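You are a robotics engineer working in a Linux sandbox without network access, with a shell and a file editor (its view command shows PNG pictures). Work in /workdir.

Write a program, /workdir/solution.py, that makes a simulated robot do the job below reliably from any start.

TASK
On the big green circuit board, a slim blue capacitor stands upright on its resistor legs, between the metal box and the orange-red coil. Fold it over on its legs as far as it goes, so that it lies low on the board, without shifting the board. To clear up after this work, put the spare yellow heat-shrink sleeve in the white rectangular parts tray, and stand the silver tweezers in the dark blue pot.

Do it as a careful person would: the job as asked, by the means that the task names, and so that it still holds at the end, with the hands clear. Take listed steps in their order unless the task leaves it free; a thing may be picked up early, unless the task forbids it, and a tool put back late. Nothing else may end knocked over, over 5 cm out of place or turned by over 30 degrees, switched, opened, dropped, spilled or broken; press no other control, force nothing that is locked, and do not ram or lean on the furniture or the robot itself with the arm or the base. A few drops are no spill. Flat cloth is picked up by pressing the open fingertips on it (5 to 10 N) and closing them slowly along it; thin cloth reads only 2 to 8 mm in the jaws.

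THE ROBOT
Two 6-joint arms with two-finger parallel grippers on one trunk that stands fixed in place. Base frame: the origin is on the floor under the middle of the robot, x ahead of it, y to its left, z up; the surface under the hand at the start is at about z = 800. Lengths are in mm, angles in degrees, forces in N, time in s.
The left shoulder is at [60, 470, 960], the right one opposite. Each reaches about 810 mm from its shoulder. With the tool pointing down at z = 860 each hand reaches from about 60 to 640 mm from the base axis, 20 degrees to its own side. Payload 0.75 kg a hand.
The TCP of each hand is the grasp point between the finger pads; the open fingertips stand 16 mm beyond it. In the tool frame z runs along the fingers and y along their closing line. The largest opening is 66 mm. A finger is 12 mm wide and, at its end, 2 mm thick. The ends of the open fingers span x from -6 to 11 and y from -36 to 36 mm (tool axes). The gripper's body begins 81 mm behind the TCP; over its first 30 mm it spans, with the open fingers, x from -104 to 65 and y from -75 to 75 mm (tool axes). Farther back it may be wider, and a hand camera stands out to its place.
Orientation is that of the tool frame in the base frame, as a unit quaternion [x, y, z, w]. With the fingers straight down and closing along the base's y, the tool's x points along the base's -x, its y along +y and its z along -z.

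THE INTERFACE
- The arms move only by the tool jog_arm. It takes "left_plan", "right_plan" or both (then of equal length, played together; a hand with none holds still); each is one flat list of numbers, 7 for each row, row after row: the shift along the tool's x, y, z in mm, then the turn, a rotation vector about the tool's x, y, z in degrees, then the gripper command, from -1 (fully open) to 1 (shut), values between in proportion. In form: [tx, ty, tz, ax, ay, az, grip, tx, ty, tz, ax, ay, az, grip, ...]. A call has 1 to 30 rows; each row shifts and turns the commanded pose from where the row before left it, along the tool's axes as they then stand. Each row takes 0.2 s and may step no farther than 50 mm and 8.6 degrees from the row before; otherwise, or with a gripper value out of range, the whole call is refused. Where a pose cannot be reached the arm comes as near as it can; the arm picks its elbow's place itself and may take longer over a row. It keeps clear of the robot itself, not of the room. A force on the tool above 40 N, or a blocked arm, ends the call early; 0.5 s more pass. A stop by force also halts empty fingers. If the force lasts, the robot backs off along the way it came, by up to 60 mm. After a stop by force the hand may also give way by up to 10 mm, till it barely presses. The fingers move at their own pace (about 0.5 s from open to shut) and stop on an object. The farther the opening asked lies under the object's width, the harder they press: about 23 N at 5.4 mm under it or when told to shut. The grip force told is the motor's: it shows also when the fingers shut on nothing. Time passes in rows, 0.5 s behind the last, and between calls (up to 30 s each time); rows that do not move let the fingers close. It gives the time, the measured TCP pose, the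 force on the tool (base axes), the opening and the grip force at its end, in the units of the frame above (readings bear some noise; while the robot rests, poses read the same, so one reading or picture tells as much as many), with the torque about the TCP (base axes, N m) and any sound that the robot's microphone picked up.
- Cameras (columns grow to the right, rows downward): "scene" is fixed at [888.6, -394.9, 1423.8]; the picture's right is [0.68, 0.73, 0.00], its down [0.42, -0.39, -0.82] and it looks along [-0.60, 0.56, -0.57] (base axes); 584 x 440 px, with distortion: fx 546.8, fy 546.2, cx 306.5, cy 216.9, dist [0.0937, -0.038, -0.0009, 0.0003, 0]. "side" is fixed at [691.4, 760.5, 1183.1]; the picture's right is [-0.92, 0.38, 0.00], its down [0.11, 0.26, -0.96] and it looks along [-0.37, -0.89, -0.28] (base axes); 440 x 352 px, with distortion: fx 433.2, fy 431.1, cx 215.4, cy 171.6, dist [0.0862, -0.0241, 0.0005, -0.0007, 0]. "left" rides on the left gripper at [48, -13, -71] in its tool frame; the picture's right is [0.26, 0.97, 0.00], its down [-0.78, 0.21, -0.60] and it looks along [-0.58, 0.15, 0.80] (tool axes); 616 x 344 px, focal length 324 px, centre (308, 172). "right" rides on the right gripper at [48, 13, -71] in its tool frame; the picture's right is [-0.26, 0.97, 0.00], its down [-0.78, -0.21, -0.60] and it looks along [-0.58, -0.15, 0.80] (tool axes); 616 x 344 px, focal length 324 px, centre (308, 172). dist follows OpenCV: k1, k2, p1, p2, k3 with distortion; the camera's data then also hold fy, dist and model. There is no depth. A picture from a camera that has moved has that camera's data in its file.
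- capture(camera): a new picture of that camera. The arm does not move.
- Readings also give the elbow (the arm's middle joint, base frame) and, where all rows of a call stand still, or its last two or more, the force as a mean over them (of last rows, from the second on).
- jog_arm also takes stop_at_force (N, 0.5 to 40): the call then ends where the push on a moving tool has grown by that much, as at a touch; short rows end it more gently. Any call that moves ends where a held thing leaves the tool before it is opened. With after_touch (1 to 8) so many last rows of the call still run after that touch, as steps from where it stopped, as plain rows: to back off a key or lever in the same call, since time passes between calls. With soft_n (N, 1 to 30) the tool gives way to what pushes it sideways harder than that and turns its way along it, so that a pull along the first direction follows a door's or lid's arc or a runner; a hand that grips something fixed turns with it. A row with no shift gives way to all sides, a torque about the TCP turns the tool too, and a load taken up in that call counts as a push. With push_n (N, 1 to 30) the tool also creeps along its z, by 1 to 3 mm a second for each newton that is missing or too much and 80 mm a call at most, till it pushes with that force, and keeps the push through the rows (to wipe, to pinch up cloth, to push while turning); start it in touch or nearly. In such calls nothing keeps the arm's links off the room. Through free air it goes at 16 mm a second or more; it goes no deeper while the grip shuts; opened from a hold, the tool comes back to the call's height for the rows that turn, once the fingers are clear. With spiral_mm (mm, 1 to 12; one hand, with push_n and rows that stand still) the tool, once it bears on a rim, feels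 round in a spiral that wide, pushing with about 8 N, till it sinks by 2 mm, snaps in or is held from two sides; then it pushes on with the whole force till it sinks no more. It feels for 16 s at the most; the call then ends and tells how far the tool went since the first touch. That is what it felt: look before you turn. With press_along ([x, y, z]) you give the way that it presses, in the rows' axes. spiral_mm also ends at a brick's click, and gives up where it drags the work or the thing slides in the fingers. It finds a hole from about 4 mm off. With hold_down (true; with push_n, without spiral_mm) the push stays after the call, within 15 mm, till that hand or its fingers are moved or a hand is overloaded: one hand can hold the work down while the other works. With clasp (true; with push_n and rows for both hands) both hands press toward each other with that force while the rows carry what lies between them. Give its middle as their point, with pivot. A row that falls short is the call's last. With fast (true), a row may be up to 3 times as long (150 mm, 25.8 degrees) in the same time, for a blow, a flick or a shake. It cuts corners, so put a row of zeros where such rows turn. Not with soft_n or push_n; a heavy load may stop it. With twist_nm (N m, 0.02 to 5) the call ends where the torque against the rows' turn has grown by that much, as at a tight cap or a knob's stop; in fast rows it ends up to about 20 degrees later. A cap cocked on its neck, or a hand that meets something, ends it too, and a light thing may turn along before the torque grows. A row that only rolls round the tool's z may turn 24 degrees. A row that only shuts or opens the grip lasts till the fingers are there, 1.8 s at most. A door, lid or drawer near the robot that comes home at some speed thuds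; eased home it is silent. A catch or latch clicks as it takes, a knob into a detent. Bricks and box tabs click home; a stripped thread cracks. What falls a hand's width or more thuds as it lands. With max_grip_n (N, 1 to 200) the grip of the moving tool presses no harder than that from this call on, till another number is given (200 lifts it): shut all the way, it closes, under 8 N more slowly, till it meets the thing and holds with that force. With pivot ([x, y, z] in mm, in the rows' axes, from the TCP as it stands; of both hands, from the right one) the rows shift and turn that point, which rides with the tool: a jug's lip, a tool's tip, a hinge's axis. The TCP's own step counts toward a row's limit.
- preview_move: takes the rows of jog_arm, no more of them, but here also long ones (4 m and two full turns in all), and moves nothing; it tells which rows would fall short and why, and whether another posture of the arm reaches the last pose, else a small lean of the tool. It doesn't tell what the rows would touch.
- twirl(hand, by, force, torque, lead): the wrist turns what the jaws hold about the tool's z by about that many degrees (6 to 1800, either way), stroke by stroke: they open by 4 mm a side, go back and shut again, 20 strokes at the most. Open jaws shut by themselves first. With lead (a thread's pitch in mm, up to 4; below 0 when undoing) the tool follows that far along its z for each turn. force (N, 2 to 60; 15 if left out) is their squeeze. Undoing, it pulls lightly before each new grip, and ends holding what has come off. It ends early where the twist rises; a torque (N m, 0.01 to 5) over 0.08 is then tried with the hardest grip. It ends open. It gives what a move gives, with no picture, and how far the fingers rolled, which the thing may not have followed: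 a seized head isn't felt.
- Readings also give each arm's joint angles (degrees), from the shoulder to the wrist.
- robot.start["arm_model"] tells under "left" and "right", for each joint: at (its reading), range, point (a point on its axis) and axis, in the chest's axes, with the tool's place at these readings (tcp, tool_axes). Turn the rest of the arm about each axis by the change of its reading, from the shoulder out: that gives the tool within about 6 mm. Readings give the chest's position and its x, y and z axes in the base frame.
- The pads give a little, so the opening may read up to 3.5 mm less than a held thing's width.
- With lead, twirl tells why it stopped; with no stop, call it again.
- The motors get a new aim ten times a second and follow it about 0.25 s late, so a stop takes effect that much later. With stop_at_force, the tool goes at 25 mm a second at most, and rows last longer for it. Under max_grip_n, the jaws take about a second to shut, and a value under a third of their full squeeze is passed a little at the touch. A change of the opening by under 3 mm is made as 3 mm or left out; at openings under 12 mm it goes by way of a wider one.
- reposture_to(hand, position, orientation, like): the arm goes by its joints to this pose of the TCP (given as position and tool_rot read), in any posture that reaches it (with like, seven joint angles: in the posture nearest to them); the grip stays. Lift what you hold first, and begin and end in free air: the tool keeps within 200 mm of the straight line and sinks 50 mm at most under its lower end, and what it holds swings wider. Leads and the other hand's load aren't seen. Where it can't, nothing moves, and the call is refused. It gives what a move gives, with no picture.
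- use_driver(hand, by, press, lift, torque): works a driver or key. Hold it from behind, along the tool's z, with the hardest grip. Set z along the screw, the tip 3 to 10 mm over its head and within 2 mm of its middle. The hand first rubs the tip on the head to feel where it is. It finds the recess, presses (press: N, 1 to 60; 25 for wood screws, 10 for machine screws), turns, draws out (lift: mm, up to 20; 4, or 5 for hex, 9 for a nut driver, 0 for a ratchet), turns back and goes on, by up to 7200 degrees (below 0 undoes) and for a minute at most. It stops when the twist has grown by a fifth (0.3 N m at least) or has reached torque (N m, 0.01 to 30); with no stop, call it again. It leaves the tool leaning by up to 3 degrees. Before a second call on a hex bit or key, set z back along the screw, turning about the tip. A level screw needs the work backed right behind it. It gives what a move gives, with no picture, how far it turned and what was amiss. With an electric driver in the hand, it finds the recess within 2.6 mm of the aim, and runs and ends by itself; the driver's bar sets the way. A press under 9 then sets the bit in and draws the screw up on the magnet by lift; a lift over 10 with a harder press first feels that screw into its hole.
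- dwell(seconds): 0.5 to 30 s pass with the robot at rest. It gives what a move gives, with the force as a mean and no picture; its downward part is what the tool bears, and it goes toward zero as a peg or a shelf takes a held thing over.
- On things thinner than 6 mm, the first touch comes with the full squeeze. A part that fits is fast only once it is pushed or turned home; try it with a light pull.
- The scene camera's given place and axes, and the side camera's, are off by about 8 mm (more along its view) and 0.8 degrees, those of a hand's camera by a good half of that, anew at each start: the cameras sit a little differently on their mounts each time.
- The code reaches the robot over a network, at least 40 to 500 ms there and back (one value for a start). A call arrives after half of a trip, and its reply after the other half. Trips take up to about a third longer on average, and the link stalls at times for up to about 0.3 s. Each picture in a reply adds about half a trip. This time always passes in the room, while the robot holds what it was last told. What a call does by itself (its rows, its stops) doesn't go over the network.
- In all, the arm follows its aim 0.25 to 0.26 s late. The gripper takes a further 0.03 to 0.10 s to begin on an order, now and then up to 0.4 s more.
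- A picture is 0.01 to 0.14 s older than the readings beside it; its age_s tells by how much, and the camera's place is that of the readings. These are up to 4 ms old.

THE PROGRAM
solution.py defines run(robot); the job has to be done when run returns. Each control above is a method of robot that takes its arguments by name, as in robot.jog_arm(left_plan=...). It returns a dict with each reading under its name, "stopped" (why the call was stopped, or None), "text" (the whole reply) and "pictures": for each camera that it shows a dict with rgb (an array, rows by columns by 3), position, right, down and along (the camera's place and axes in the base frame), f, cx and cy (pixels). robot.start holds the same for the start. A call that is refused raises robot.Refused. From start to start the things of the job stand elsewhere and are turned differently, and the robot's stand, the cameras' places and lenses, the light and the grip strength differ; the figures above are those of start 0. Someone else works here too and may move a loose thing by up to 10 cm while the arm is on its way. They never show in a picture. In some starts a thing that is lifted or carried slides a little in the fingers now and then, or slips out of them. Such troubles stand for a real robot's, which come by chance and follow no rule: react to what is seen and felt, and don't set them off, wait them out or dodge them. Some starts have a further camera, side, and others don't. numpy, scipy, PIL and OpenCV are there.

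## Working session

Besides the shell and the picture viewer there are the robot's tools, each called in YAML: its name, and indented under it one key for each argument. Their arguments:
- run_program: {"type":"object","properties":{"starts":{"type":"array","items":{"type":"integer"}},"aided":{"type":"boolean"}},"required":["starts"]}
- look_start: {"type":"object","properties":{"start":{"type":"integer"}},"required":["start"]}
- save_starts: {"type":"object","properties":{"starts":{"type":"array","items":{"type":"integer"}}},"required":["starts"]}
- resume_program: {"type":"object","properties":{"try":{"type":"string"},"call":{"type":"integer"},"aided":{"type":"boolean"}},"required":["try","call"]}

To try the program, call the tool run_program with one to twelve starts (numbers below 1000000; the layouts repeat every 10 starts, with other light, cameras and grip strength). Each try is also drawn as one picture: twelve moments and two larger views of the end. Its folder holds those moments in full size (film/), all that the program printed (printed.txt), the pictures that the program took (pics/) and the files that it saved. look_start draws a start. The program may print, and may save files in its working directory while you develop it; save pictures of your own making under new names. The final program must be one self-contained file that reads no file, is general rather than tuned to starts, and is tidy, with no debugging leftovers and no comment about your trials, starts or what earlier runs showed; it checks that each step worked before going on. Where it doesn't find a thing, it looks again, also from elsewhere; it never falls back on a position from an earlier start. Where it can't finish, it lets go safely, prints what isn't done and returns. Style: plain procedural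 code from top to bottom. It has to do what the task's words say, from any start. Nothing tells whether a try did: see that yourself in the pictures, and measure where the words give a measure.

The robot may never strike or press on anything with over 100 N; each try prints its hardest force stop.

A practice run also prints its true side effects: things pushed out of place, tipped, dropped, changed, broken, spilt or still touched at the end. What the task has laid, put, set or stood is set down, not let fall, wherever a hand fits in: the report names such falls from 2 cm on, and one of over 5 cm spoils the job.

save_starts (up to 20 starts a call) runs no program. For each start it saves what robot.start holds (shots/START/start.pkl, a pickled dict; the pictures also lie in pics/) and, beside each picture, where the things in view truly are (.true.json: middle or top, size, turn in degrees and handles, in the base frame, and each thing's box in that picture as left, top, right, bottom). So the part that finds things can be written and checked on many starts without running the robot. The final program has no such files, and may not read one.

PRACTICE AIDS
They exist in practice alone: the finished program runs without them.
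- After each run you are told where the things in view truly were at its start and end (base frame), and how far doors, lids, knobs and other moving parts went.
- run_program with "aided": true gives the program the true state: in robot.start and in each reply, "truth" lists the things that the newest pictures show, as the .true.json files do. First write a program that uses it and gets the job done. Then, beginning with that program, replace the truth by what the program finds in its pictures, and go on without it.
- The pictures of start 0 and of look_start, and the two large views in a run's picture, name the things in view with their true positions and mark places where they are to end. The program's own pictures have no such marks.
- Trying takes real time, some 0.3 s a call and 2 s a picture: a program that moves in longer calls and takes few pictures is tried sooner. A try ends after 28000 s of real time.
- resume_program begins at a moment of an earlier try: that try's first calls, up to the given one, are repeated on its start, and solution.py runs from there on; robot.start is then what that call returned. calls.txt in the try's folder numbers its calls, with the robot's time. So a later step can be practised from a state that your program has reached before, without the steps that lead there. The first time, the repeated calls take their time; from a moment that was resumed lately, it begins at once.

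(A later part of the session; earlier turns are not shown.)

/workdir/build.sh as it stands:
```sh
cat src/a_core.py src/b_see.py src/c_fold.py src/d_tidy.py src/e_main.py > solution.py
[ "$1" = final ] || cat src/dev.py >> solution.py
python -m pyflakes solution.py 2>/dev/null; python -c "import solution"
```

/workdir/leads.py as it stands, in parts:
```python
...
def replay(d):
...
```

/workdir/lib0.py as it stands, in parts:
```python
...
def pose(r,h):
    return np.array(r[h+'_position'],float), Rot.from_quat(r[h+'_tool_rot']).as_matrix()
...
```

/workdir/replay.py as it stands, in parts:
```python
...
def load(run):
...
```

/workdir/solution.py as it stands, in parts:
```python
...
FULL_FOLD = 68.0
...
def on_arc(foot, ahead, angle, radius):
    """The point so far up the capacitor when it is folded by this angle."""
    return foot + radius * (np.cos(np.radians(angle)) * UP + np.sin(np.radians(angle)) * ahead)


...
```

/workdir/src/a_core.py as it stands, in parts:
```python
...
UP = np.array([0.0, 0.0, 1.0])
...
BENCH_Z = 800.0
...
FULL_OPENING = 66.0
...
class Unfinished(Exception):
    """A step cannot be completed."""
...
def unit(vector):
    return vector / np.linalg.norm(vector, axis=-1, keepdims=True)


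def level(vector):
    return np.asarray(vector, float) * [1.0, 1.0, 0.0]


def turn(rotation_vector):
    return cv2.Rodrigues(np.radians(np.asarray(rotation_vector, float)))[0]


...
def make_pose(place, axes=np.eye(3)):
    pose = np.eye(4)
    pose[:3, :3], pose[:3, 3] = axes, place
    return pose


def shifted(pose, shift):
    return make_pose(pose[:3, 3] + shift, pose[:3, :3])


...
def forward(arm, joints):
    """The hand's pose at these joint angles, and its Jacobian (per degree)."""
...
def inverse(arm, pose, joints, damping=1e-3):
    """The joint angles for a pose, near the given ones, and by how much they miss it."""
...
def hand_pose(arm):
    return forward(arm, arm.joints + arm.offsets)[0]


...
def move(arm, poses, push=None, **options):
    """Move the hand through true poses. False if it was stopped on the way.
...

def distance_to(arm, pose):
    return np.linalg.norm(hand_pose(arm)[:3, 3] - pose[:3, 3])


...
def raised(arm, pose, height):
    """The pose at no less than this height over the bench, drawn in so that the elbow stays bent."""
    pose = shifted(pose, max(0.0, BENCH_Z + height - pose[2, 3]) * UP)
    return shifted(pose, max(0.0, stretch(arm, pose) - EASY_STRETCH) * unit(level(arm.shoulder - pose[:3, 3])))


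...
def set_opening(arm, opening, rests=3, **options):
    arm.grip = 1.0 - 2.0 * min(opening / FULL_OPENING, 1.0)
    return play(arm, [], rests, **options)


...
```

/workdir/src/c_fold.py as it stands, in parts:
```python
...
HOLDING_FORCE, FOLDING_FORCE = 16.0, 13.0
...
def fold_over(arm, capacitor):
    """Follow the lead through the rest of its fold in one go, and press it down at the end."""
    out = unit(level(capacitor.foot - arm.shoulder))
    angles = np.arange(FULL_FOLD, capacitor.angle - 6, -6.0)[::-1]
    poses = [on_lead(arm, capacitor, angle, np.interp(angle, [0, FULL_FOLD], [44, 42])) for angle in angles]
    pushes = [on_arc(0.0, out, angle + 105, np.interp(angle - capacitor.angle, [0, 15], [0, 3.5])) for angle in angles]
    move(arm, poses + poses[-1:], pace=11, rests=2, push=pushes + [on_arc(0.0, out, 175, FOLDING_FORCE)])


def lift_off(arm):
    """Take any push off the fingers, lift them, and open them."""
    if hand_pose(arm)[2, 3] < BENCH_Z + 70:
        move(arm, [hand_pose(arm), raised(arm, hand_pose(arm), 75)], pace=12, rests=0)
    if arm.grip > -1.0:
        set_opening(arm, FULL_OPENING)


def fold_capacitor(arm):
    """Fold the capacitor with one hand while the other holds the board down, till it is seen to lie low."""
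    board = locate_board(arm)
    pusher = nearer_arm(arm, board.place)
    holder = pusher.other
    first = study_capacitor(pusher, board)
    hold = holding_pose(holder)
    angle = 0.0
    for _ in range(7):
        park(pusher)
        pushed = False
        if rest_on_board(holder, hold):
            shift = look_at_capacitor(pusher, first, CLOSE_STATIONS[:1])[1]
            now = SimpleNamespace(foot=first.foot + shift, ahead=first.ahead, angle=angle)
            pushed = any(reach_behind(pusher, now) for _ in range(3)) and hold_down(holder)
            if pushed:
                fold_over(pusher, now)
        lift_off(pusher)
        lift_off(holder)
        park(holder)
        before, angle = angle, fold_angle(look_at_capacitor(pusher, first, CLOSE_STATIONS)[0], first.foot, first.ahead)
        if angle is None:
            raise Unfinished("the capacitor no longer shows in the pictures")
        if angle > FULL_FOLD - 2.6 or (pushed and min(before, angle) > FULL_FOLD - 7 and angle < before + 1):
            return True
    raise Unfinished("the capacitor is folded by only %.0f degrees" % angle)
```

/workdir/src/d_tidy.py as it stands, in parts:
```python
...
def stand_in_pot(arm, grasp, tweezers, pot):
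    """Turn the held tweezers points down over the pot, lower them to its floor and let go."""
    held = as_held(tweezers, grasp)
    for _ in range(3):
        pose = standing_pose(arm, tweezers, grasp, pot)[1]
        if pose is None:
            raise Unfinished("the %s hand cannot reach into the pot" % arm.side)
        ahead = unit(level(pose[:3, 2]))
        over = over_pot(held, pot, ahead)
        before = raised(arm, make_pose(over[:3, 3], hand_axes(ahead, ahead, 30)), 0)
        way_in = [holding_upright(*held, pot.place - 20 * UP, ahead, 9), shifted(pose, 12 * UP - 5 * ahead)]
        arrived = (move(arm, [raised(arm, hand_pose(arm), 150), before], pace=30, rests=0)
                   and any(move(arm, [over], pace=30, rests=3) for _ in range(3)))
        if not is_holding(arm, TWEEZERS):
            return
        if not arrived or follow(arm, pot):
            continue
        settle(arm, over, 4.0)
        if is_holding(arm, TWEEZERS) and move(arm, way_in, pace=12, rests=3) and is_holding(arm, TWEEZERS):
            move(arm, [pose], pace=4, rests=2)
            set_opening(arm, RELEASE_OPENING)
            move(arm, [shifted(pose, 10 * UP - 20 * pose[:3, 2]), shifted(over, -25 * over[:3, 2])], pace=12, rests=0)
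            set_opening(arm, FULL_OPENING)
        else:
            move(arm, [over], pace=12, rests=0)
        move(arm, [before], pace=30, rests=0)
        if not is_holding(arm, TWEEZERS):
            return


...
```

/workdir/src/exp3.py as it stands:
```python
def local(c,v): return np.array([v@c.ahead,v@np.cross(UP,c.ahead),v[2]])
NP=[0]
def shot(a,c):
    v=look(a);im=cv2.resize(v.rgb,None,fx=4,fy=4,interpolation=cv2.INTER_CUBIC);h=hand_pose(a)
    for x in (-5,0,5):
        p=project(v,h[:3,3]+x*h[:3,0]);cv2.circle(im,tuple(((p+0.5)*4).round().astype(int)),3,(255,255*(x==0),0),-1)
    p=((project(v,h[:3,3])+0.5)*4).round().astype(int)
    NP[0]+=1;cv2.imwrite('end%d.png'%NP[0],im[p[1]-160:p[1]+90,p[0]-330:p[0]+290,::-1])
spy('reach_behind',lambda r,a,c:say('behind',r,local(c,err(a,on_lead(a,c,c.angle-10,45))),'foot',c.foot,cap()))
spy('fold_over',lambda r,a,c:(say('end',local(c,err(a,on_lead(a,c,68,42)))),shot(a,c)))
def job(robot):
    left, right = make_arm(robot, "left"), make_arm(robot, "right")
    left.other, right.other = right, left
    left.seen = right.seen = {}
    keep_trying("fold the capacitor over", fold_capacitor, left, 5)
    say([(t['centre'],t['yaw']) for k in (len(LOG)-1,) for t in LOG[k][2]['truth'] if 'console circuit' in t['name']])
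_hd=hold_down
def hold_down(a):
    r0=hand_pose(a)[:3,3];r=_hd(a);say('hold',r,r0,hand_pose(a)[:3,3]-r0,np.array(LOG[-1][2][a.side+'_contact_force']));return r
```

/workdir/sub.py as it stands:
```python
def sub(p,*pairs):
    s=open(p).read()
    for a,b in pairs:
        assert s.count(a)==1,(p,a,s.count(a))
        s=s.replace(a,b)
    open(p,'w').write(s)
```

View /workdir/runs/056_start57/film.png

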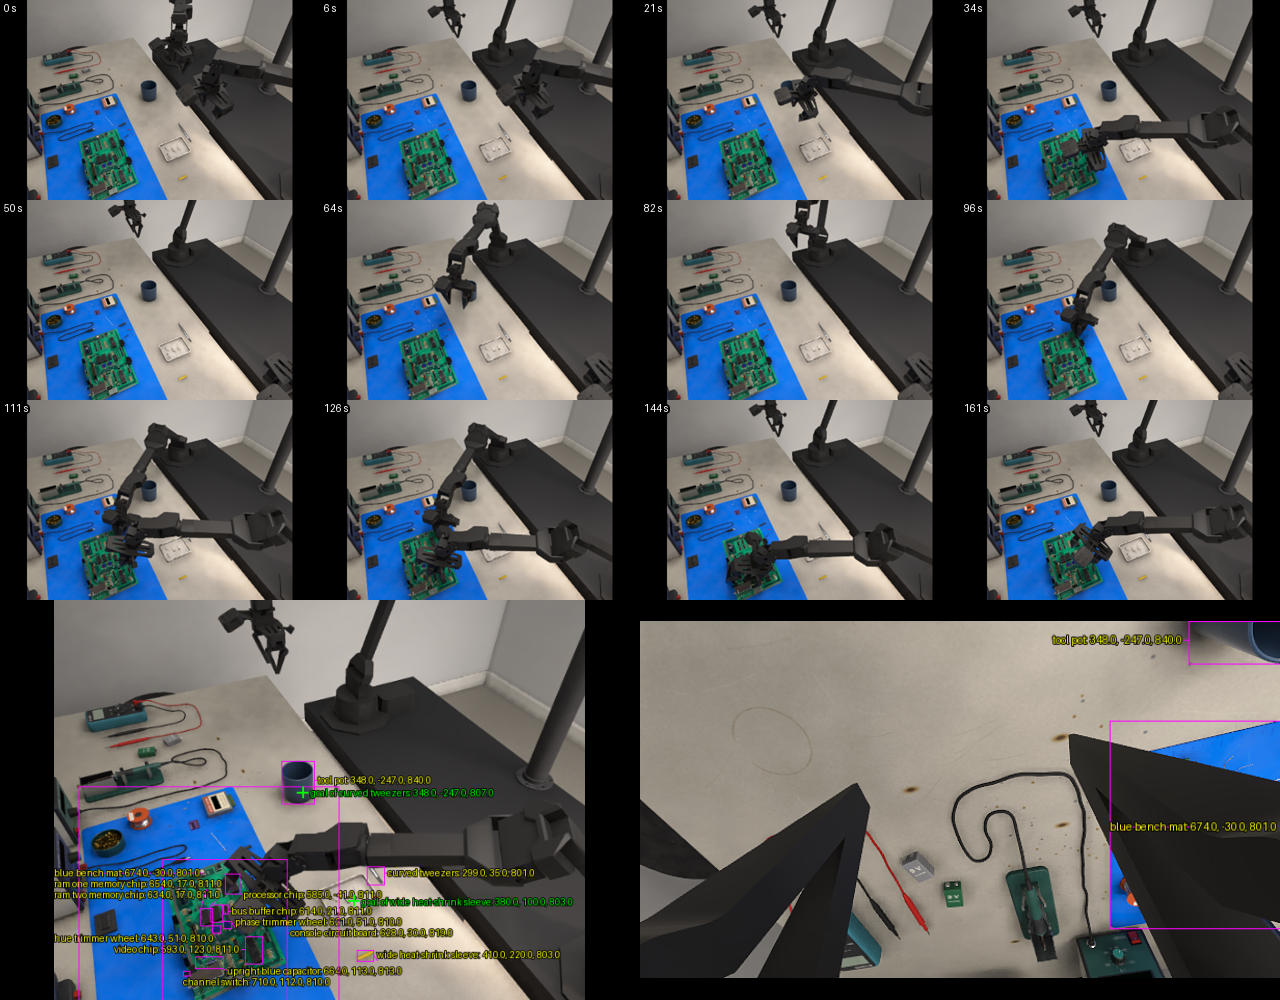

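```bash
cd /workdir && python - <<'E'
import pickle,numpy as np
LOG,N=pickle.load(open('/workdir/runs/056_start57/log.pkl','rb'))
for k in range(49,58):
    n,kw,r=LOG[k]
    print(k,n,[ (t['centre'],t.get('yaw')) for t in r.get('truth',[]) if 'console circuit' in t['name']], r.get('left_opening'), r.get('stopped'))
print(np.array(LOG[51][1]['left_plan']).reshape(-1,7).round(1)[:12])
E
cat > leads2.py <<'E'
import sys,numpy as np,solution as S
from leads import replay
for d in sys.argv[1:]:
    LOG,o=replay('runs/'+d)
    k=[k for k,v in o.items() if v.s=='left' and v.open<1 and v.tip[2]<830][0]
    v=o[k];print(d,k,'q',v.q,'cmd-q',v.qc-v.q)
    k2=[j for j in o if j>k][0]
    c=S.forward(v.a,v.qc)[0]@S.make_pose(-S.TIP);q=v.qc
    for i,row in enumerate(np.array(LOG[k2][1]['left_plan']).reshape(-1,7)):
        c=c@S.make_pose(row[:3],S.turn(row[3:6]));q=S.inverse(v.a,c@S.make_pose(S.TIP),q)[0]
        print(i+1,(c@S.make_pose(S.TIP))[:3,3].round(0),(q-v.q).round(1))
E
python leads2.py 056_start57 055_start8057 | cut -c1-150
```

```text
49 jog_arm [([642.0, 29.0, 819.0], -90.0)] 0.0 None
50 capture [([642.0, 29.0, 819.0], -90.0)] None None
51 jog_arm [([641.0, 29.0, 819.0], -90.0)] 0.0 stopped in row 3 (left hand): the force on the tool passed its limit at 40 N (the readings are from after the stop); the commanded pose is now the measured one
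52 jog_arm [([629.0, 30.0, 819.0], -89.0)] 64.2 None
53 jog_arm [([629.0, 30.0, 819.0], -89.0)] 64.2 None
54 jog_arm [([628.0, 30.0, 819.0], -89.0)] 64.6 None
55 jog_arm [([628.0, 30.0, 819.0], -89.0)] 64.6 None
56 jog_arm [([628.0, 30.0, 819.0], -89.0)] 66.1 None
57 capture [([628.0, 30.0, 819.0], -89.0)] None None
[[ -5.7  -0.4  -5.5   0.6  -1.   -1.    1. ]
 [ -1.9   9.3  -4.9  -1.4  -0.3   0.5   1. ]
 [ -1.9   9.4  -4.8  -1.4  -0.3   0.5   1. ]
 [ -1.8   9.4  -4.8  -1.4  -0.3   0.5   1. ]
 [ -7.4  28.1 -18.2  -3.   -1.3  -0.8   1. ]
 [ -2.2   9.   -6.8  -0.8  -0.4  -0.2   1. ]
 [ -2.2   9.   -6.8  -0.8  -0.4  -0.2   1. ]
 [ -2.2   9.   -6.8  -0.8  -0.4  -0.2   1. ]
 [ -2.2   9.   -6.8  -0.8  -0.4  -0.2   1. ]
 [ -2.2   9.   -6.8  -0.8  -0.4  -0.2   1. ]
 [ -2.2   9.   -6.8  -0.8  -0.4  -0.2   1. ]
 [ -2.2   9.   -6.8  -0.8  -0.4  -0.2   1. ]]
056_start57 49 q [ 34.53  64.4   37.06 -21.26  39.12 -49.8 ] cmd-q [-0.07  1.82  1.24  0.18  0.82  0.44]
1 [675. 103. 788.] [0.2 0.8 2.2 1.8 0.8 0.4]
2 [679. 101. 798.] [0.2 0.3 1.9 1.1 0.2 0.3]
3 [684. 100. 808.] [ 0.2 -0.2  1.7  0.3 -0.4  0.3]
4 [688.  98. 819.] [ 0.1 -0.7  1.4 -0.5 -1.   0.3]
5 [696.  93. 852.] [ 0.1 -2.3 -0.3 -0.5 -1.   0.3]
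6 [697.  92. 864.] [ 0.1 -3.2 -0.3 -0.5 -1.   0.3]
7 [698.  91. 875.] [ 0.2 -4.  -0.4 -0.5 -1.   0.3]
8 [699.  90. 887.] [ 0.2 -4.9 -0.4 -0.5 -1.1  0.3]
9 [700.  89. 899.] [ 0.2 -5.8 -0.5 -0.5 -1.1  0.3]
10 [701.  89. 910.] [ 0.2 -6.6 -0.5 -0.5 -1.1  0.3]
11 [702.  88. 922.] [ 0.2 -7.5 -0.5 -0.5 -1.1  0.4]
12 [702.  88. 933.] [ 0.2 -8.4 -0.6 -0.5 -1.1  0.4]
13 [702.  87. 945.] [ 0.2 -9.2 -0.6 -0.5 -1.1  0.4]
14 [703.  87. 957.] [  0.2 -10.1  -0.6  -0.5  -1.1   0.4]
15 [703.  87. 968.] [  0.2 -11.   -0.7  -0.6  -1.1   0.4]
16 [702.  87. 980.] [  0.2 -11.9  -0.7  -0.6  -1.1   0.4]
17 [702.  87. 992.] [  0.2 -12.7  -0.7  -0.6  -1.1   0.4]
18 [ 702.   88. 1003.] [  0.2 -13.6  -0.8  -0.6  -1.1   0.4]
19 [ 701.   88. 1015.] [  0.2 -14.5  -0.8  -0.6  -1.2   0.4]
20 [700.  89. 978.] [  0.2 -12.5   0.6  -0.6  -1.2   0.4]
21 [698.  90. 967.] [  0.2 -12.5   1.9  -0.6  -1.2   0.5]
22 [695.  92. 956.] [  0.2 -12.4   3.1  -0.6  -1.2   0.5]
23 [693.  94. 945.] [  0.2 -12.4   4.4  -0.6  -1.2   0.5]
24 [690.  96. 935.] [  0.2 -12.3   5.6  -0.6  -1.2   0.5]
25 [687.  98. 924.] [  0.2 -12.3   6.9  -0.6  -1.2   0.5]
26 [684. 100. 914.] [  0.2 -12.2   8.1  -0.7  -1.2   0.5]
27 [680. 102. 903.] [  0.2 -12.2   9.4  -0.7  -1.2   0.6]
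28 [677. 104. 893.] [  0.3 -12.1  10.6  -0.7  -1.3   0.6]
29 [673. 107. 883.] [  0.3 -12.1  11.9  -0.7  -1.3   0.6]
30 [669. 110. 873.] [  0.3 -12.   13.1  -0.7  -1.3   0.6]
055_start8057 49 q [ 34.38  64.76  36.1  -20.09  40.08 -50.59] cmd-q [-0.11  2.1   1.14 -0.31  1.13  0.45]
1 [677. 106. 784.] [-0.   1.6  1.1  1.5  1.5  0.4]
2 [681. 105. 794.] [-0.   1.1  0.9  0.8  0.9  0.4]
3 [685. 103. 804.] [-0.   0.6  0.7  0.   0.4  0.4]
4 [689. 102. 815.] [-0.   0.1  0.4 -0.7 -0.2  0.3]
5 [696.  95. 853.] [ 0.2 -2.3 -0.6 -0.7 -0.2  0.3]
6 [697.  94. 864.] [ 0.2 -3.2 -0.6 -0.7 -0.3  0.4]
7 [698.  93. 875.] [ 0.2 -4.  -0.6 -0.8 -0.3  0.4]
8 [699.  92. 887.] [ 0.2 -4.9 -0.7 -0.8 -0.3  0.4]
9 [700.  91. 898.] [ 0.2 -5.7 -0.7 -0.8 -0.3  0.4]
10 [701.  91. 909.] [ 0.2 -6.5 -0.7 -0.8 -0.4  0.4]
11 [702.  90. 920.] [ 0.2 -7.4 -0.8 -0.8 -0.4  0.4]
12 [702.  90. 932.] [ 0.2 -8.2 -0.8 -0.8 -0.4  0.5]
13 [702.  90. 943.] [ 0.2 -9.1 -0.8 -0.8 -0.4  0.5]
14 [703.  89. 954.] [ 0.2 -9.9 -0.9 -0.8 -0.4  0.5]
15 [703.  89. 966.] [  0.2 -10.8  -0.9  -0.8  -0.5   0.5]
16 [703.  89. 977.] [  0.2 -11.6  -0.9  -0.9  -0.5   0.5]
17 [702.  89. 988.] [  0.2 -12.4  -1.   -0.9  -0.5   0.5]
18 [702.  90. 999.] [  0.2 -13.3  -1.   -0.9  -0.5   0.6]
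19 [ 702.   90. 1011.] [  0.2 -14.1  -1.   -0.9  -0.6   0.6]
20 [ 701.   90. 1022.] [  0.2 -15.   -1.1  -0.9  -0.6   0.6]
21 [701.  90. 980.] [  0.2 -12.5   0.1  -0.9  -0.6   0.6]
22 [698.  92. 969.] [  0.2 -12.5   1.4  -0.9  -0.6   0.6]
23 [696.  93. 957.] [  0.2 -12.4   2.8  -0.9  -0.7   0.6]
24 [693.  95. 946.] [  0.2 -12.4   4.1  -1.   -0.7   0.7]
25 [690.  97. 935.] [  0.2 -12.3   5.5  -1.   -0.7   0.7]
26 [687.  99. 924.] [  0.2 -12.3   6.8  -1.   -0.8   0.7]
27 [684. 102. 913.] [  0.2 -12.2   8.1  -1.   -0.8   0.7]
28 [680. 104. 902.] [  0.3 -12.2   9.5  -1.   -0.8   0.8]
29 [676. 107. 891.] [  0.3 -12.1  10.8  -1.1  -0.9   0.8]
30 [672. 109. 880.] [  0.3 -12.1  12.2  -1.1  -0.9   0.8]
```

```bash
cd /workdir && python - <<'E'
from sub import sub
sub('src/c_fold.py',
('''    """Take any push off the fingers, lift them, and open them."""
    if hand_pose(arm)[2, 3] < BENCH_Z + 70:
        move(arm, [hand_pose(arm), raised(arm, hand_pose(arm), 75)], pace=12, rests=0)
    if arm.grip > -1.0:
        set_opening(arm, FULL_OPENING)
''','''    """Take any push off the fingers and lift them. They are opened only once they are clear of the work."""
    arm.lead = np.zeros(6)
    for _ in range(6):
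        if hand_pose(arm)[2, 3] > BENCH_Z + 62:
            if arm.grip > -1.0:
                set_opening(arm, FULL_OPENING)
            return
        move(arm, [raised(arm, hand_pose(arm), 80)], pace=12, rests=0)
    raise Unfinished("the %s hand cannot be lifted" % arm.side)
'''),
('''    """Follow the lead through the rest of its fold in one go, and press it down at the end."""
    out = unit(level(capacitor.foot - arm.shoulder))
''','''    """Follow the lead through the rest of its fold in one go, and press it down at the end.

    The press swings the soft wrist back toward the upright, so it is aimed a little to the side the fingers lean to.
    """
    out, side = unit(level(capacitor.foot - arm.shoulder)), np.cross(UP, capacitor.ahead)
'''),
('''    move(arm, poses + poses[-1:], pace=11, rests=2, push=pushes + [on_arc(0.0, out, 175, FOLDING_FORCE)])
''','''    poses.append(shifted(poses[-1], 14 * (poses[-1][:3, 2] @ side) * side))
    move(arm, poses, pace=11, rests=2, push=pushes + [on_arc(0.0, out, 175, FOLDING_FORCE)])
'''),
('''    angle = 0.0
    for _ in range(7):''','''    angle, idle_pushes = 0.0, 0
    for _ in range(7):'''),
('''        if angle > FULL_FOLD - 2.6 or (pushed and min(before, angle) > FULL_FOLD - 7 and angle < before + 1):
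''','''        idle_pushes += pushed and FULL_FOLD - 7 < angle < before + 1
        if angle > FULL_FOLD - 1.6 or idle_pushes == 2:
'''))
sub('src/a_core.py',
('''def distance_to(arm, pose):''','''def insist(arm, poses, **options):
    """Move, and try again if the joints' friction has stopped the arm. False if it stays stopped."""
    return any(move(arm, poses, **options) for _ in range(3))


def distance_to(arm, pose):'''))
sub('src/d_tidy.py',
('''                   and any(move(arm, [over], pace=30, rests=3) for _ in range(3)))''','''                   and insist(arm, [over], pace=30, rests=3))'''),
('''            move(arm, [shifted(pose, 10 * UP - 20 * pose[:3, 2]), shifted(over, -25 * over[:3, 2])], pace=12, rests=0)
''','''            insist(arm, [shifted(pose, 10 * UP - 20 * pose[:3, 2]), shifted(over, -25 * over[:3, 2])], pace=12, rests=0)
'''),
('''            move(arm, [over], pace=12, rests=0)
''','''            insist(arm, [over], pace=12, rests=0)
'''))
E
sh build.sh && cat src/exp3.py >> solution.py && python -c "import solution" && awk 'length>120' src/[a-e]_*.py
```

```text
(no output)
```

run_program:
  starts: [3052,57,8057,47,44,40,13]
  aided: true

```text
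start 3052: the program ran to its end; ended at 167 s after 63 calls; force stops 0; side effects: none; picture: runs/057_start3052/film.png
truly, at the start (base frame, mm): wide heat-shrink sleeve middle [410.0, 220.0, 803.0], turned -90.0 degrees; white parts tray top [380.0, 100.0, 803.0], turned -90.0 degrees; curved tweezers middle [403.0, -45.0, 801.0], turned 18.0 degrees; tool pot middle [406.0, -245.0, 840.0], turned -177.0 degrees; tweezers leaf middle [404.0, -45.0, 805.0], turned to 5.0 degrees (shut 5.0, open 0.0); cement resistor middle [362.0, 100.0, 806.0], turned -96.0 degrees; cement resistor middle [386.0, 100.0, 806.0], turned -82.0 degrees; white parts tray middle [380.0, 100.0, 807.0], turned -90.0 degrees; two-amp ceramic fuse middle [410.0, 86.0, 806.0], turned -70.0 degrees; one-amp ceramic fuse middle [416.0, 116.0, 806.0], turned -90.0 degrees; wide heat-shrink sleeve middle [534.0, -122.0, 805.0], turned -80.0 degrees; thin heat-shrink sleeve middle [538.0, -52.0, 803.0], turned -70.0 degrees; solid-core audio wire middle [580.0, -172.0, 803.0], turned -90.0 degrees; processor chip middle [599.0, -42.0, 811.0], turned -90.0 degrees; board power switch middle [612.0, -94.0, 816.0], slid to 0.0 (shut 0.0, open 6.0); test cartridge middle [546.0, -290.0, 809.0], turned -90.0 degrees
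truly, at the end (base frame, mm): upright blue capacitor middle [679.0, 111.0, 813.0], turned to 66.9 degrees (shut 0.0, open 68.0); wide heat-shrink sleeve middle [410.0, 220.0, 803.0], turned -90.0 degrees; white parts tray top [380.0, 100.0, 803.0], turned -90.0 degrees; curved tweezers middle [403.0, -45.0, 801.0], turned 18.0 degrees; tool pot middle [406.0, -245.0, 840.0], turned -177.0 degrees; video chip middle [608.0, 122.0, 811.0], turned -90.0 degrees; phase trimmer wheel middle [635.0, 49.0, 810.0], turned to 0.0 degrees (shut -130.0, open 130.0); console circuit board middle [642.0, 28.0, 819.0], turned -90.0 degrees; hue trimmer wheel middle [657.0, 49.0, 810.0], turned to 0.0 degrees (shut -130.0, open 130.0); ram two memory chip middle [648.0, 15.0, 811.0], turned -90.0 degrees; ram one memory chip middle [668.0, 14.0, 811.0], turned -90.0 degrees; processor chip middle [598.0, -42.0, 811.0], turned -90.0 degrees; channel switch middle [725.0, 110.0, 810.0], slid to 0.0 (shut 0.0, open 5.0); blue bench mat middle [675.0, -30.0, 801.0], turned -90.0 degrees; white parts tray middle [380.0, 100.0, 807.0], turned -90.0 degrees; wide heat-shrink sleeve middle [533.0, -122.0, 805.0], turned -80.0 degrees
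truly, parts that move: tweezers leaf turns from 5 (shut) to 0 (open) degrees: 5 at the start, 5 to 5 on the way, 5 at the end; board power switch slides from 0 (shut) to 6 (open) mm: 0 at the start, 0 to 0 on the way, 0 at the end; vice screw knob turns from 0 (shut) to 2340 (open) degrees: 0 at the start, 0 to 0 on the way, 0 at the end; upright blue capacitor turns from 0 (shut) to 68 (open) degrees: -0 at the start, -0 to 66.9 on the way, 66.9 at the end; phase trimmer wheel turns from -130 (shut) to 130 (open) degrees: -0 at the start, -0 to -0 on the way, 0 at the end; hue trimmer wheel turns from -130 (shut) to 130 (open) degrees: -0 at the start, -0 to -0 on the way, 0 at the end; channel switch slides from 0 (shut) to 5 (open) mm: 0 at the start, 0 to 0 on the way, 0 at the end; reset button slides from 0 (shut) to 2 (open) mm: -0 at the start, -0 to -0 on the way, -0 at the end
49 behind True [ 1.1 -1.3  1. ] foot [662.2 107.  807. ] (0.0, [663.0, 107.0])
50 hold True [559.1 -40.4 808.5] [-1.8 -0.9 -0.6] [10.4  9.3 16.7]
51 end [-8.  -3.9 -7.2]
64 angle 69.0 (66.9, [662.0, 107.0])
Done: fold the capacitor over
64 [([642.0, 28.0, 819.0], -90.0)]

start 57: the program ran to its end; ended at 170 s after 62 calls; force stops 1, the hardest at 40 N; side effects: none; picture: runs/057_start57/film.png
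truly, at the start (base frame, mm): upright blue capacitor middle [663.0, 111.0, 824.0], turned to -0.0 degrees (shut 0.0, open 68.0); wide heat-shrink sleeve middle [410.0, 220.0, 803.0], turned -90.0 degrees; white parts tray top [380.0, 100.0, 803.0], turned -90.0 degrees; curved tweezers middle [299.0, 35.0, 801.0], turned 91.0 degrees; tool pot middle [348.0, -247.0, 840.0], turned 53.0 degrees; cement resistor middle [362.0, 100.0, 806.0], turned -96.0 degrees; cement resistor middle [386.0, 100.0, 806.0], turned -82.0 degrees; white parts tray middle [380.0, 100.0, 807.0], turned -90.0 degrees; tweezers leaf middle [299.0, 35.0, 805.0], turned to 5.0 degrees (shut 5.0, open 0.0); one-amp ceramic fuse middle [416.0, 116.0, 806.0], turned -90.0 degrees; two-amp ceramic fuse middle [410.0, 86.0, 806.0], turned -70.0 degrees; fine heat-shrink sleeve middle [510.0, -52.0, 803.0], turned -15.0 degrees; wide heat-shrink sleeve middle [534.0, -122.0, 805.0], turned -80.0 degrees; thin heat-shrink sleeve middle [538.0, -52.0, 803.0], turned -70.0 degrees; video chip middle [609.0, 122.0, 811.0], turned -90.0 degrees; flux brush middle [559.0, 345.0, 807.0], turned -28.0 degrees
truly, at the end (base frame, mm): upright blue capacitor middle [680.0, 111.0, 813.0], turned to 67.9 degrees (shut 0.0, open 68.0); wide heat-shrink sleeve middle [410.0, 220.0, 803.0], turned -90.0 degrees; white parts tray top [380.0, 100.0, 803.0], turned -90.0 degrees; curved tweezers middle [299.0, 35.0, 801.0], turned 91.0 degrees; tool pot middle [348.0, -247.0, 840.0], turned 53.0 degrees; video chip middle [609.0, 122.0, 811.0], turned -90.0 degrees; phase trimmer wheel middle [636.0, 49.0, 810.0], turned to -0.0 degrees (shut -130.0, open 130.0); bus buffer chip middle [629.0, 19.0, 811.0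], turned -90.0 degrees; console circuit board middle [642.0, 28.0, 819.0], turned -90.0 degrees; hue trimmer wheel middle [658.0, 49.0, 810.0], turned to -0.0 degrees (shut -130.0, open 130.0); ram two memory chip middle [649.0, 15.0, 811.0], turned -90.0 degrees; ram one memory chip middle [669.0, 14.0, 811.0], turned -90.0 degrees; processor chip middle [599.0, -42.0, 811.0], turned -90.0 degrees; channel switch middle [726.0, 109.0, 810.0], slid to 0.0 (shut 0.0, open 5.0); blue bench mat middle [675.0, -30.0, 801.0], turned -90.0 degrees; thin heat-shrink sleeve middle [538.0, -52.0, 803.0], turned -70.0 degrees
truly, parts that move: upright blue capacitor turns from 0 (shut) to 68 (open) degrees: -0 at the start, -0 to 67.9 on the way, 67.9 at the end; tweezers leaf turns from 5 (shut) to 0 (open) degrees: 5 at the start, 5 to 5 on the way, 5 at the end; phase trimmer wheel turns from -130 (shut) to 130 (open) degrees: -0 at the start, -0 to -0 on the way, -0 at the end; hue trimmer wheel turns from -130 (shut) to 130 (open) degrees: -0 at the start, -0 to -0 on the way, -0 at the end; channel switch slides from 0 (shut) to 5 (open) mm: 0 at the start, 0 to 0 on the way, 0 at the end; board power switch slides from 0 (shut) to 6 (open) mm: 0 at the start, 0 to 0.1 on the way, 0.1 at the end; reset button slides from 0 (shut) to 2 (open) mm: -0 at the start, -0 to -0 on the way, -0 at the end
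48 behind True [ 0.5 -0.  -0. ] foot [653.9  91.3 807. ] (0.0, [663.0, 107.0])
49 hold True [574.1 -39.2 807.4] [-2.1 -1.7 -0.2] [ 7.3  5.9 14.8]
50 end [-8.2 -3.8 -6.8]
52 STOP left stopped in row 4 (left hand): the force on the tool passed its limit a
63 angle 69.0 (67.9, [663.0, 107.0])
Done: fold the capacitor over
63 [([642.0, 28.0, 819.0], -90.0)]

start 8057: the program ran to its end; ended at 150 s after 62 calls; force stops 0; side effects: none; picture: runs/057_start8057/film.png
truly, at the start (base frame, mm): upright blue capacitor middle [663.0, 111.0, 824.0], turned to -0.0 degrees (shut 0.0, open 68.0); wide heat-shrink sleeve middle [410.0, 220.0, 803.0], turned -90.0 degrees; white parts tray top [380.0, 100.0, 803.0], turned -90.0 degrees; curved tweezers middle [299.0, 35.0, 801.0], turned 91.0 degrees; tool pot middle [348.0, -247.0, 840.0], turned 53.0 degrees; cement resistor middle [362.0, 100.0, 806.0], turned -96.0 degrees; tweezers leaf middle [299.0, 35.0, 805.0], turned to 5.0 degrees (shut 5.0, open 0.0); cement resistor middle [386.0, 100.0, 806.0], turned -82.0 degrees; white parts tray middle [380.0, 100.0, 807.0], turned -90.0 degrees; one-amp ceramic fuse middle [416.0, 116.0, 806.0], turned -90.0 degrees; two-amp ceramic fuse middle [410.0, 86.0, 806.0], turned -70.0 degrees; thin heat-shrink sleeve middle [538.0, -52.0, 803.0], turned -70.0 degrees; wide heat-shrink sleeve middle [534.0, -122.0, 805.0], turned -80.0 degrees; video chip middle [609.0, 122.0, 811.0], turned -90.0 degrees; processor chip middle [599.0, -42.0, 811.0], turned -90.0 degrees; flux brush middle [559.0, 345.0, 807.0], turned -28.0 degrees
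truly, at the end (base frame, mm): upright blue capacitor middle [680.0, 110.0, 813.0], turned to 68.0 degrees (shut 0.0, open 68.0); wide heat-shrink sleeve middle [410.0, 220.0, 803.0], turned -90.0 degrees; white parts tray top [380.0, 100.0, 803.0], turned -90.0 degrees; curved tweezers middle [299.0, 35.0, 801.0], turned 91.0 degrees; tool pot middle [348.0, -247.0, 840.0], turned 53.0 degrees; video chip middle [608.0, 122.0, 811.0], turned -90.0 degrees; phase trimmer wheel middle [636.0, 49.0, 810.0], turned to -0.0 degrees (shut -130.0, open 130.0); console circuit board middle [642.0, 28.0, 819.0], turned -90.0 degrees; bus buffer chip middle [629.0, 19.0, 811.0], turned -90.0 degrees; hue trimmer wheel middle [658.0, 48.0, 810.0], turned to -0.0 degrees (shut -130.0, open 130.0); ram two memory chip middle [648.0, 15.0, 811.0], turned -90.0 degrees; ram one memory chip middle [668.0, 14.0, 811.0], turned -90.0 degrees; processor chip middle [599.0, -43.0, 811.0], turned -90.0 degrees; channel switch middle [726.0, 109.0, 810.0], slid to 0.1 (shut 0.0, open 5.0); blue bench mat middle [675.0, -30.0, 801.0], turned -90.0 degrees; thin heat-shrink sleeve middle [537.0, -53.0, 803.0], turned -70.0 degrees
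truly, parts that move: upright blue capacitor turns from 0 (shut) to 68 (open) degrees: -0 at the start, -0 to 68 on the way, 68 at the end; tweezers leaf turns from 5 (shut) to 0 (open) degrees: 5 at the start, 5 to 5 on the way, 5 at the end; phase trimmer wheel turns from -130 (shut) to 130 (open) degrees: -0 at the start, -0 to -0 on the way, -0 at the end; hue trimmer wheel turns from -130 (shut) to 130 (open) degrees: -0 at the start, -0 to -0 on the way, -0 at the end; channel switch slides from 0 (shut) to 5 (open) mm: 0 at the start, 0 to 0.1 on the way, 0.1 at the end; board power switch slides from 0 (shut) to 6 (open) mm: 0 at the start, 0 to 0.1 on the way, 0.1 at the end; reset button slides from 0 (shut) to 2 (open) mm: -0 at the start, -0 to -0 on the way, -0 at the end
48 behind True [ 0.4 -0.7  1.5] foot [653.8  90.5 807. ] (0.0, [663.0, 107.0])
49 hold True [576.5 -40.3 808.6] [-0.5 -0.5 -0.1] [16.  14.3 16.6]
50 end [-7.8 -2.4 -6.6]
63 angle 69.0 (68.0, [663.0, 107.0])
Done: fold the capacitor over
63 [([642.0, 28.0, 819.0], -90.0)]

start 47: the program ran to its end; ended at 231 s after 90 calls; force stops 0; side effects: none; picture: runs/057_start47/film.png
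truly, at the start (base frame, mm): upright blue capacitor middle [663.0, 111.0, 824.0], turned to -0.0 degrees (shut 0.0, open 68.0); wide heat-shrink sleeve middle [410.0, 220.0, 803.0], turned -90.0 degrees; white parts tray top [380.0, 100.0, 803.0], turned -90.0 degrees; curved tweezers middle [299.0, 35.0, 801.0], turned 91.0 degrees; tool pot middle [348.0, -247.0, 840.0], turned 53.0 degrees; tweezers leaf middle [299.0, 35.0, 805.0], turned to 5.0 degrees (shut 5.0, open 0.0); cement resistor middle [362.0, 100.0, 806.0], turned -96.0 degrees; cement resistor middle [386.0, 100.0, 806.0], turned -82.0 degrees; white parts tray middle [380.0, 100.0, 807.0], turned -90.0 degrees; two-amp ceramic fuse middle [410.0, 86.0, 806.0], turned -70.0 degrees; one-amp ceramic fuse middle [416.0, 116.0, 806.0], turned -90.0 degrees; thin heat-shrink sleeve middle [538.0, -52.0, 803.0], turned -70.0 degrees; wide heat-shrink sleeve middle [534.0, -122.0, 805.0], turned -80.0 degrees; processor chip middle [599.0, -42.0, 811.0], turned -90.0 degrees; solid-core audio wire middle [580.0, -172.0, 803.0], turned -90.0 degrees; board power switch middle [612.0, -94.0, 816.0], slid to 0.0 (shut 0.0, open 6.0)
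truly, at the end (base frame, mm): upright blue capacitor middle [679.0, 110.0, 813.0], turned to 68.0 degrees (shut 0.0, open 68.0); wide heat-shrink sleeve middle [410.0, 220.0, 803.0], turned -90.0 degrees; white parts tray top [380.0, 100.0, 803.0], turned -90.0 degrees; curved tweezers middle [299.0, 35.0, 801.0], turned 91.0 degrees; tool pot middle [348.0, -247.0, 840.0], turned 53.0 degrees; video chip middle [608.0, 121.0, 811.0], turned -90.0 degrees; phase trimmer wheel middle [635.0, 48.0, 810.0], turned to -0.0 degrees (shut -130.0, open 130.0); bus buffer chip middle [628.0, 18.0, 811.0], turned -90.0 degrees; console circuit board middle [641.0, 28.0, 819.0], turned -90.0 degrees; hue trimmer wheel middle [657.0, 48.0, 810.0], turned to -0.0 degrees (shut -130.0, open 130.0); ram two memory chip middle [648.0, 14.0, 811.0], turned -90.0 degrees; ram one memory chip middle [668.0, 14.0, 811.0], turned -90.0 degrees; processor chip middle [598.0, -43.0, 811.0], turned -90.0 degrees; channel switch middle [725.0, 109.0, 810.0], slid to 0.1 (shut 0.0, open 5.0); blue bench mat middle [674.0, -31.0, 801.0], turned -90.0 degrees; board power switch middle [611.0, -95.0, 816.0], slid to 0.2 (shut 0.0, open 6.0)
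truly, parts that move: upright blue capacitor turns from 0 (shut) to 68 (open) degrees: -0 at the start, -0 to 68 on the way, 68 at the end; tweezers leaf turns from 5 (shut) to 0 (open) degrees: 5 at the start, 5 to 5 on the way, 5 at the end; board power switch slides from 0 (shut) to 6 (open) mm: 0 at the start, 0 to 0.2 on the way, 0.2 at the end; phase trimmer wheel turns from -130 (shut) to 130 (open) degrees: -0 at the start, -0 to -0 on the way, -0 at the end; hue trimmer wheel turns from -130 (shut) to 130 (open) degrees: -0 at the start, -0 to -0 on the way, -0 at the end; channel switch slides from 0 (shut) to 5 (open) mm: 0 at the start, 0 to 0.1 on the way, 0.1 at the end; reset button slides from 0 (shut) to 2 (open) mm: -0 at the start, -0 to -0 on the way, -0 at the end
48 behind True [1.4 0.5 4.1] foot [653.6  91.6 807.5] (0.0, [664.0, 107.0])
49 hold True [571.8 -41.5 807.2] [-1.6 -1.2  0.2] [17.9 15.1 16.7]
50 end [-8.6 -3.5 -5.3]
62 angle 65.5 (65.3, [663.0, 107.0])
77 behind True [-0.3 -0.6 -1.4] foot [652.8  91.1 807.5] (65.3, [663.0, 107.0])
78 hold True [571.5 -41.9 807.1] [-1.8 -2.   0.2] [ 4.1  5.3 16.2]
79 end [-8.1 -4.1 -6.4]
91 angle 69.0 (68.0, [662.0, 106.0])
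Done: fold the capacitor over
91 [([641.0, 28.0, 819.0], -90.0)]

start 44: the program ran to its end; ended at 157 s after 61 calls; force stops 0; side effects: none; picture: runs/057_start44/film.png
truly, at the start (base frame, mm): upright blue capacitor middle [663.0, 211.0, 824.0], turned to -0.0 degrees (shut 0.0, open 68.0); wide heat-shrink sleeve middle [410.0, 320.0, 803.0], turned -90.0 degrees; white parts tray top [380.0, 200.0, 803.0], turned -90.0 degrees; curved tweezers middle [363.0, 93.0, 801.0], turned 153.0 degrees; tool pot middle [357.0, -18.0, 840.0], turned 47.0 degrees; tweezers leaf middle [363.0, 93.0, 805.0], turned to 5.0 degrees (shut 5.0, open 0.0); cement resistor middle [362.0, 200.0, 806.0], turned -96.0 degrees; cement resistor middle [386.0, 200.0, 806.0], turned -82.0 degrees; wide heat-shrink sleeve middle [534.0, -22.0, 805.0], turned -80.0 degrees; white parts tray middle [380.0, 200.0, 807.0], turned -90.0 degrees; two-amp ceramic fuse middle [410.0, 186.0, 806.0], turned -70.0 degrees; one-amp ceramic fuse middle [416.0, 216.0, 806.0], turned -90.0 degrees; thin heat-shrink sleeve middle [538.0, 48.0, 803.0], turned -70.0 degrees; solid-core audio wire middle [581.0, -72.0, 803.0], turned -90.0 degrees; test cartridge middle [546.0, -190.0, 809.0], turned -90.0 degrees; board power switch middle [612.0, 6.0, 816.0], slid to 0.0 (shut 0.0, open 6.0)
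truly, at the end (base frame, mm): upright blue capacitor middle [680.0, 211.0, 813.0], turned to 68.0 degrees (shut 0.0, open 68.0); wide heat-shrink sleeve middle [410.0, 320.0, 803.0], turned -90.0 degrees; white parts tray top [380.0, 200.0, 803.0], turned -90.0 degrees; curved tweezers middle [363.0, 93.0, 801.0], turned 153.0 degrees; tool pot middle [357.0, -18.0, 840.0], turned 47.0 degrees; phase trimmer wheel middle [636.0, 150.0, 810.0], turned to 0.0 degrees (shut -130.0, open 130.0); bus buffer chip middle [629.0, 119.0, 811.0], turned -90.0 degrees; hue trimmer wheel middle [658.0, 149.0, 810.0], turned to 0.0 degrees (shut -130.0, open 130.0); console circuit board middle [642.0, 129.0, 819.0], turned -90.0 degrees; video chip middle [609.0, 222.0, 811.0], turned -90.0 degrees; ram two memory chip middle [649.0, 115.0, 811.0], turned -90.0 degrees; ram one memory chip middle [668.0, 115.0, 811.0], turned -90.0 degrees; processor chip middle [599.0, 58.0, 811.0], turned -90.0 degrees; blue bench mat middle [675.0, 70.0, 801.0], turned -90.0 degrees; channel switch middle [726.0, 210.0, 810.0], slid to 0.0 (shut 0.0, open 5.0); thin heat-shrink sleeve middle [538.0, 48.0, 803.0], turned -70.0 degrees
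truly, parts that move: upright blue capacitor turns from 0 (shut) to 68 (open) degrees: -0 at the start, -0 to 68 on the way, 68 at the end; tweezers leaf turns from 5 (shut) to 0 (open) degrees: 5 at the start, 5 to 5 on the way, 5 at the end; board power switch slides from 0 (shut) to 6 (open) mm: 0 at the start, 0 to 0 on the way, 0 at the end; phase trimmer wheel turns from -130 (shut) to 130 (open) degrees: -0 at the start, -0 to -0 on the way, 0 at the end; hue trimmer wheel turns from -130 (shut) to 130 (open) degrees: -0 at the start, -0 to -0 on the way, 0 at the end; channel switch slides from 0 (shut) to 5 (open) mm: 0 at the start, 0 to 0 on the way, 0 at the end; reset button slides from 0 (shut) to 2 (open) mm: -0 at the start, -0 to -0 on the way, -0 at the end
48 behind True [-0.5  0.2  1. ] foot [653.2 208.8 806. ] (-0.0, [663.0, 207.0])
49 hold True [577.   52.2 810.5] [-2.9 -2.5 -0.3] [ 8.8  7.7 20.4]
50 end [-9.4 -1.6 -6. ]
62 angle 67.0 (68.0, [663.0, 207.0])
Done: fold the capacitor over
62 [([642.0, 129.0, 819.0], -90.0)]

start 40: the program ran to its end; ended at 151 s after 60 calls; force stops 0; side effects: none; picture: runs/057_start40/film.png
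truly, at the start (base frame, mm): upright blue capacitor middle [663.0, 161.0, 824.0], turned to -0.0 degrees (shut 0.0, open 68.0); wide heat-shrink sleeve middle [410.0, 270.0, 803.0], turned -90.0 degrees; white parts tray top [380.0, 150.0, 803.0], turned -90.0 degrees; curved tweezers middle [358.0, 31.0, 801.0], turned 173.0 degrees; tool pot middle [443.0, -106.0, 840.0], turned 17.0 degrees; tweezers leaf middle [358.0, 31.0, 805.0], turned to 5.0 degrees (shut 5.0, open 0.0); cement resistor middle [362.0, 150.0, 806.0], turned -96.0 degrees; one-amp ceramic fuse middle [416.0, 166.0, 806.0], turned -90.0 degrees; cement resistor middle [386.0, 150.0, 806.0], turned -82.0 degrees; white parts tray middle [380.0, 150.0, 807.0], turned -90.0 degrees; two-amp ceramic fuse middle [410.0, 136.0, 806.0], turned -70.0 degrees; fine heat-shrink sleeve middle [510.0, -2.0, 803.0], turned -15.0 degrees; wide heat-shrink sleeve middle [534.0, -72.0, 805.0], turned -80.0 degrees; thin heat-shrink sleeve middle [538.0, -2.0, 803.0], turned -70.0 degrees; flux brush middle [559.0, 395.0, 807.0], turned -28.0 degrees; solid-core audio wire middle [580.0, -122.0, 803.0], turned -90.0 degrees
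truly, at the end (base frame, mm): upright blue capacitor middle [680.0, 161.0, 813.0], turned to 68.0 degrees (shut 0.0, open 68.0); wide heat-shrink sleeve middle [410.0, 270.0, 803.0], turned -90.0 degrees; white parts tray top [380.0, 150.0, 803.0], turned -90.0 degrees; curved tweezers middle [358.0, 31.0, 801.0], turned 173.0 degrees; tool pot middle [443.0, -106.0, 840.0], turned 17.0 degrees; video chip middle [609.0, 172.0, 811.0], turned -90.0 degrees; phase trimmer wheel middle [636.0, 99.0, 810.0], turned to -0.0 degrees (shut -130.0, open 130.0); console circuit board middle [642.0, 78.0, 819.0], turned -90.0 degrees; hue trimmer wheel middle [658.0, 99.0, 810.0], turned to -0.0 degrees (shut -130.0, open 130.0); bus buffer chip middle [629.0, 69.0, 811.0], turned -90.0 degrees; ram two memory chip middle [649.0, 65.0, 811.0], turned -90.0 degrees; ram one memory chip middle [668.0, 64.0, 811.0], turned -90.0 degrees; processor chip middle [599.0, 8.0, 811.0], turned -90.0 degrees; channel switch middle [726.0, 160.0, 810.0], slid to 0.1 (shut 0.0, open 5.0); blue bench mat middle [675.0, 20.0, 801.0], turned -90.0 degrees; thin heat-shrink sleeve middle [538.0, -2.0, 803.0], turned -70.0 degrees
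truly, parts that move: upright blue capacitor turns from 0 (shut) to 68 (open) degrees: -0 at the start, -0 to 68 on the way, 68 at the end; tweezers leaf turns from 5 (shut) to 0 (open) degrees: 5 at the start, 5 to 5 on the way, 5 at the end; phase trimmer wheel turns from -130 (shut) to 130 (open) degrees: -0 at the start, -0 to -0 on the way, -0 at the end; hue trimmer wheel turns from -130 (shut) to 130 (open) degrees: -0 at the start, -0 to -0 on the way, -0 at the end; channel switch slides from 0 (shut) to 5 (open) mm: 0 at the start, 0 to 0.1 on the way, 0.1 at the end; board power switch slides from 0 (shut) to 6 (open) mm: 0 at the start, 0 to 0.1 on the way, 0.1 at the end; reset button slides from 0 (shut) to 2 (open) mm: -0 at the start, -0 to -0 on the way, -0 at the end
47 behind True [ 0.2 -0.1  0.5] foot [662.1 173.6 807.5] (0.0, [663.0, 157.0])
48 hold True [584.9 -10.  807.9] [-3.  -2.9 -0.5] [ 5.2  3.5 16.1]
49 end [-8.1 -2.9 -6.5]
61 angle 66.5 (68.0, [663.0, 157.0])
Done: fold the capacitor over
61 [([642.0, 78.0, 819.0], -90.0)]

start 13: the program ran to its end; ended at 140 s after 60 calls; force stops 0; side effects: none; picture: runs/057_start13/film.png
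truly, at the start (base frame, mm): upright blue capacitor middle [663.0, 161.0, 824.0], turned to -0.0 degrees (shut 0.0, open 68.0); wide heat-shrink sleeve middle [410.0, 270.0, 803.0], turned -90.0 degrees; white parts tray top [380.0, 150.0, 803.0], turned -90.0 degrees; curved tweezers middle [302.0, 24.0, 801.0], turned -131.0 degrees; tool pot middle [424.0, 44.0, 840.0], turned 168.0 degrees; tweezers leaf middle [302.0, 24.0, 805.0], turned to 5.0 degrees (shut 5.0, open 0.0); cement resistor middle [362.0, 150.0, 806.0], turned -96.0 degrees; cement resistor middle [386.0, 150.0, 806.0], turned -82.0 degrees; white parts tray middle [380.0, 150.0, 807.0], turned -90.0 degrees; two-amp ceramic fuse middle [410.0, 136.0, 806.0], turned -70.0 degrees; one-amp ceramic fuse middle [416.0, 166.0, 806.0], turned -90.0 degrees; thin heat-shrink sleeve middle [516.0, -32.0, 803.0], turned -125.0 degrees; wide heat-shrink sleeve middle [534.0, -72.0, 805.0], turned -80.0 degrees; thin heat-shrink sleeve middle [538.0, -2.0, 803.0], turned -70.0 degrees; processor chip middle [600.0, 8.0, 811.0], turned -90.0 degrees; solid-core audio wire middle [581.0, -122.0, 803.0], turned -90.0 degrees
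truly, at the end (base frame, mm): upright blue capacitor middle [680.0, 161.0, 813.0], turned to 68.0 degrees (shut 0.0, open 68.0); wide heat-shrink sleeve middle [410.0, 270.0, 803.0], turned -90.0 degrees; white parts tray top [380.0, 150.0, 803.0], turned -90.0 degrees; curved tweezers middle [302.0, 24.0, 801.0], turned -131.0 degrees; tool pot middle [424.0, 44.0, 840.0], turned 168.0 degrees; phase trimmer wheel middle [635.0, 99.0, 810.0], turned to 0.0 degrees (shut -130.0, open 130.0); video chip middle [608.0, 172.0, 811.0], turned -90.0 degrees; console circuit board middle [642.0, 78.0, 819.0], turned -90.0 degrees; bus buffer chip middle [628.0, 69.0, 811.0], turned -90.0 degrees; hue trimmer wheel middle [657.0, 99.0, 810.0], turned to 0.0 degrees (shut -130.0, open 130.0); ram two memory chip middle [648.0, 65.0, 811.0], turned -90.0 degrees; ram one memory chip middle [668.0, 64.0, 811.0], turned -90.0 degrees; processor chip middle [599.0, 8.0, 811.0], turned -90.0 degrees; channel switch middle [726.0, 160.0, 810.0], slid to 0.1 (shut 0.0, open 5.0); blue bench mat middle [675.0, 20.0, 801.0], turned -90.0 degrees; thin heat-shrink sleeve middle [538.0, -2.0, 803.0], turned -70.0 degrees
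truly, parts that move: upright blue capacitor turns from 0 (shut) to 68 (open) degrees: -0 at the start, -0 to 68 on the way, 68 at the end; tweezers leaf turns from 5 (shut) to 0 (open) degrees: 5 at the start, 5 to 5 on the way, 5 at the end; phase trimmer wheel turns from -130 (shut) to 130 (open) degrees: -0 at the start, -0 to -0 on the way, 0 at the end; hue trimmer wheel turns from -130 (shut) to 130 (open) degrees: -0 at the start, -0 to -0 on the way, 0 at the end; channel switch slides from 0 (shut) to 5 (open) mm: 0 at the start, 0 to 0.1 on the way, 0.1 at the end; board power switch slides from 0 (shut) to 6 (open) mm: 0 at the start, 0 to 0 on the way, 0 at the end; reset button slides from 0 (shut) to 2 (open) mm: -0 at the start, -0 to -0 on the way, -0 at the end
47 behind True [-0.6  0.6  0.7] foot [667.4 161.3 806.5] (0.0, [663.0, 157.0])
48 hold True [559.1  11.5 809.5] [-2.8 -2.1 -0.5] [-0.6 -2.5 15.9]
49 end [-6.1 -2.5 -3.1]
61 angle 67.5 (68.0, [663.0, 157.0])
Done: fold the capacitor over
61 [([642.0, 78.0, 819.0], -90.0)]
```

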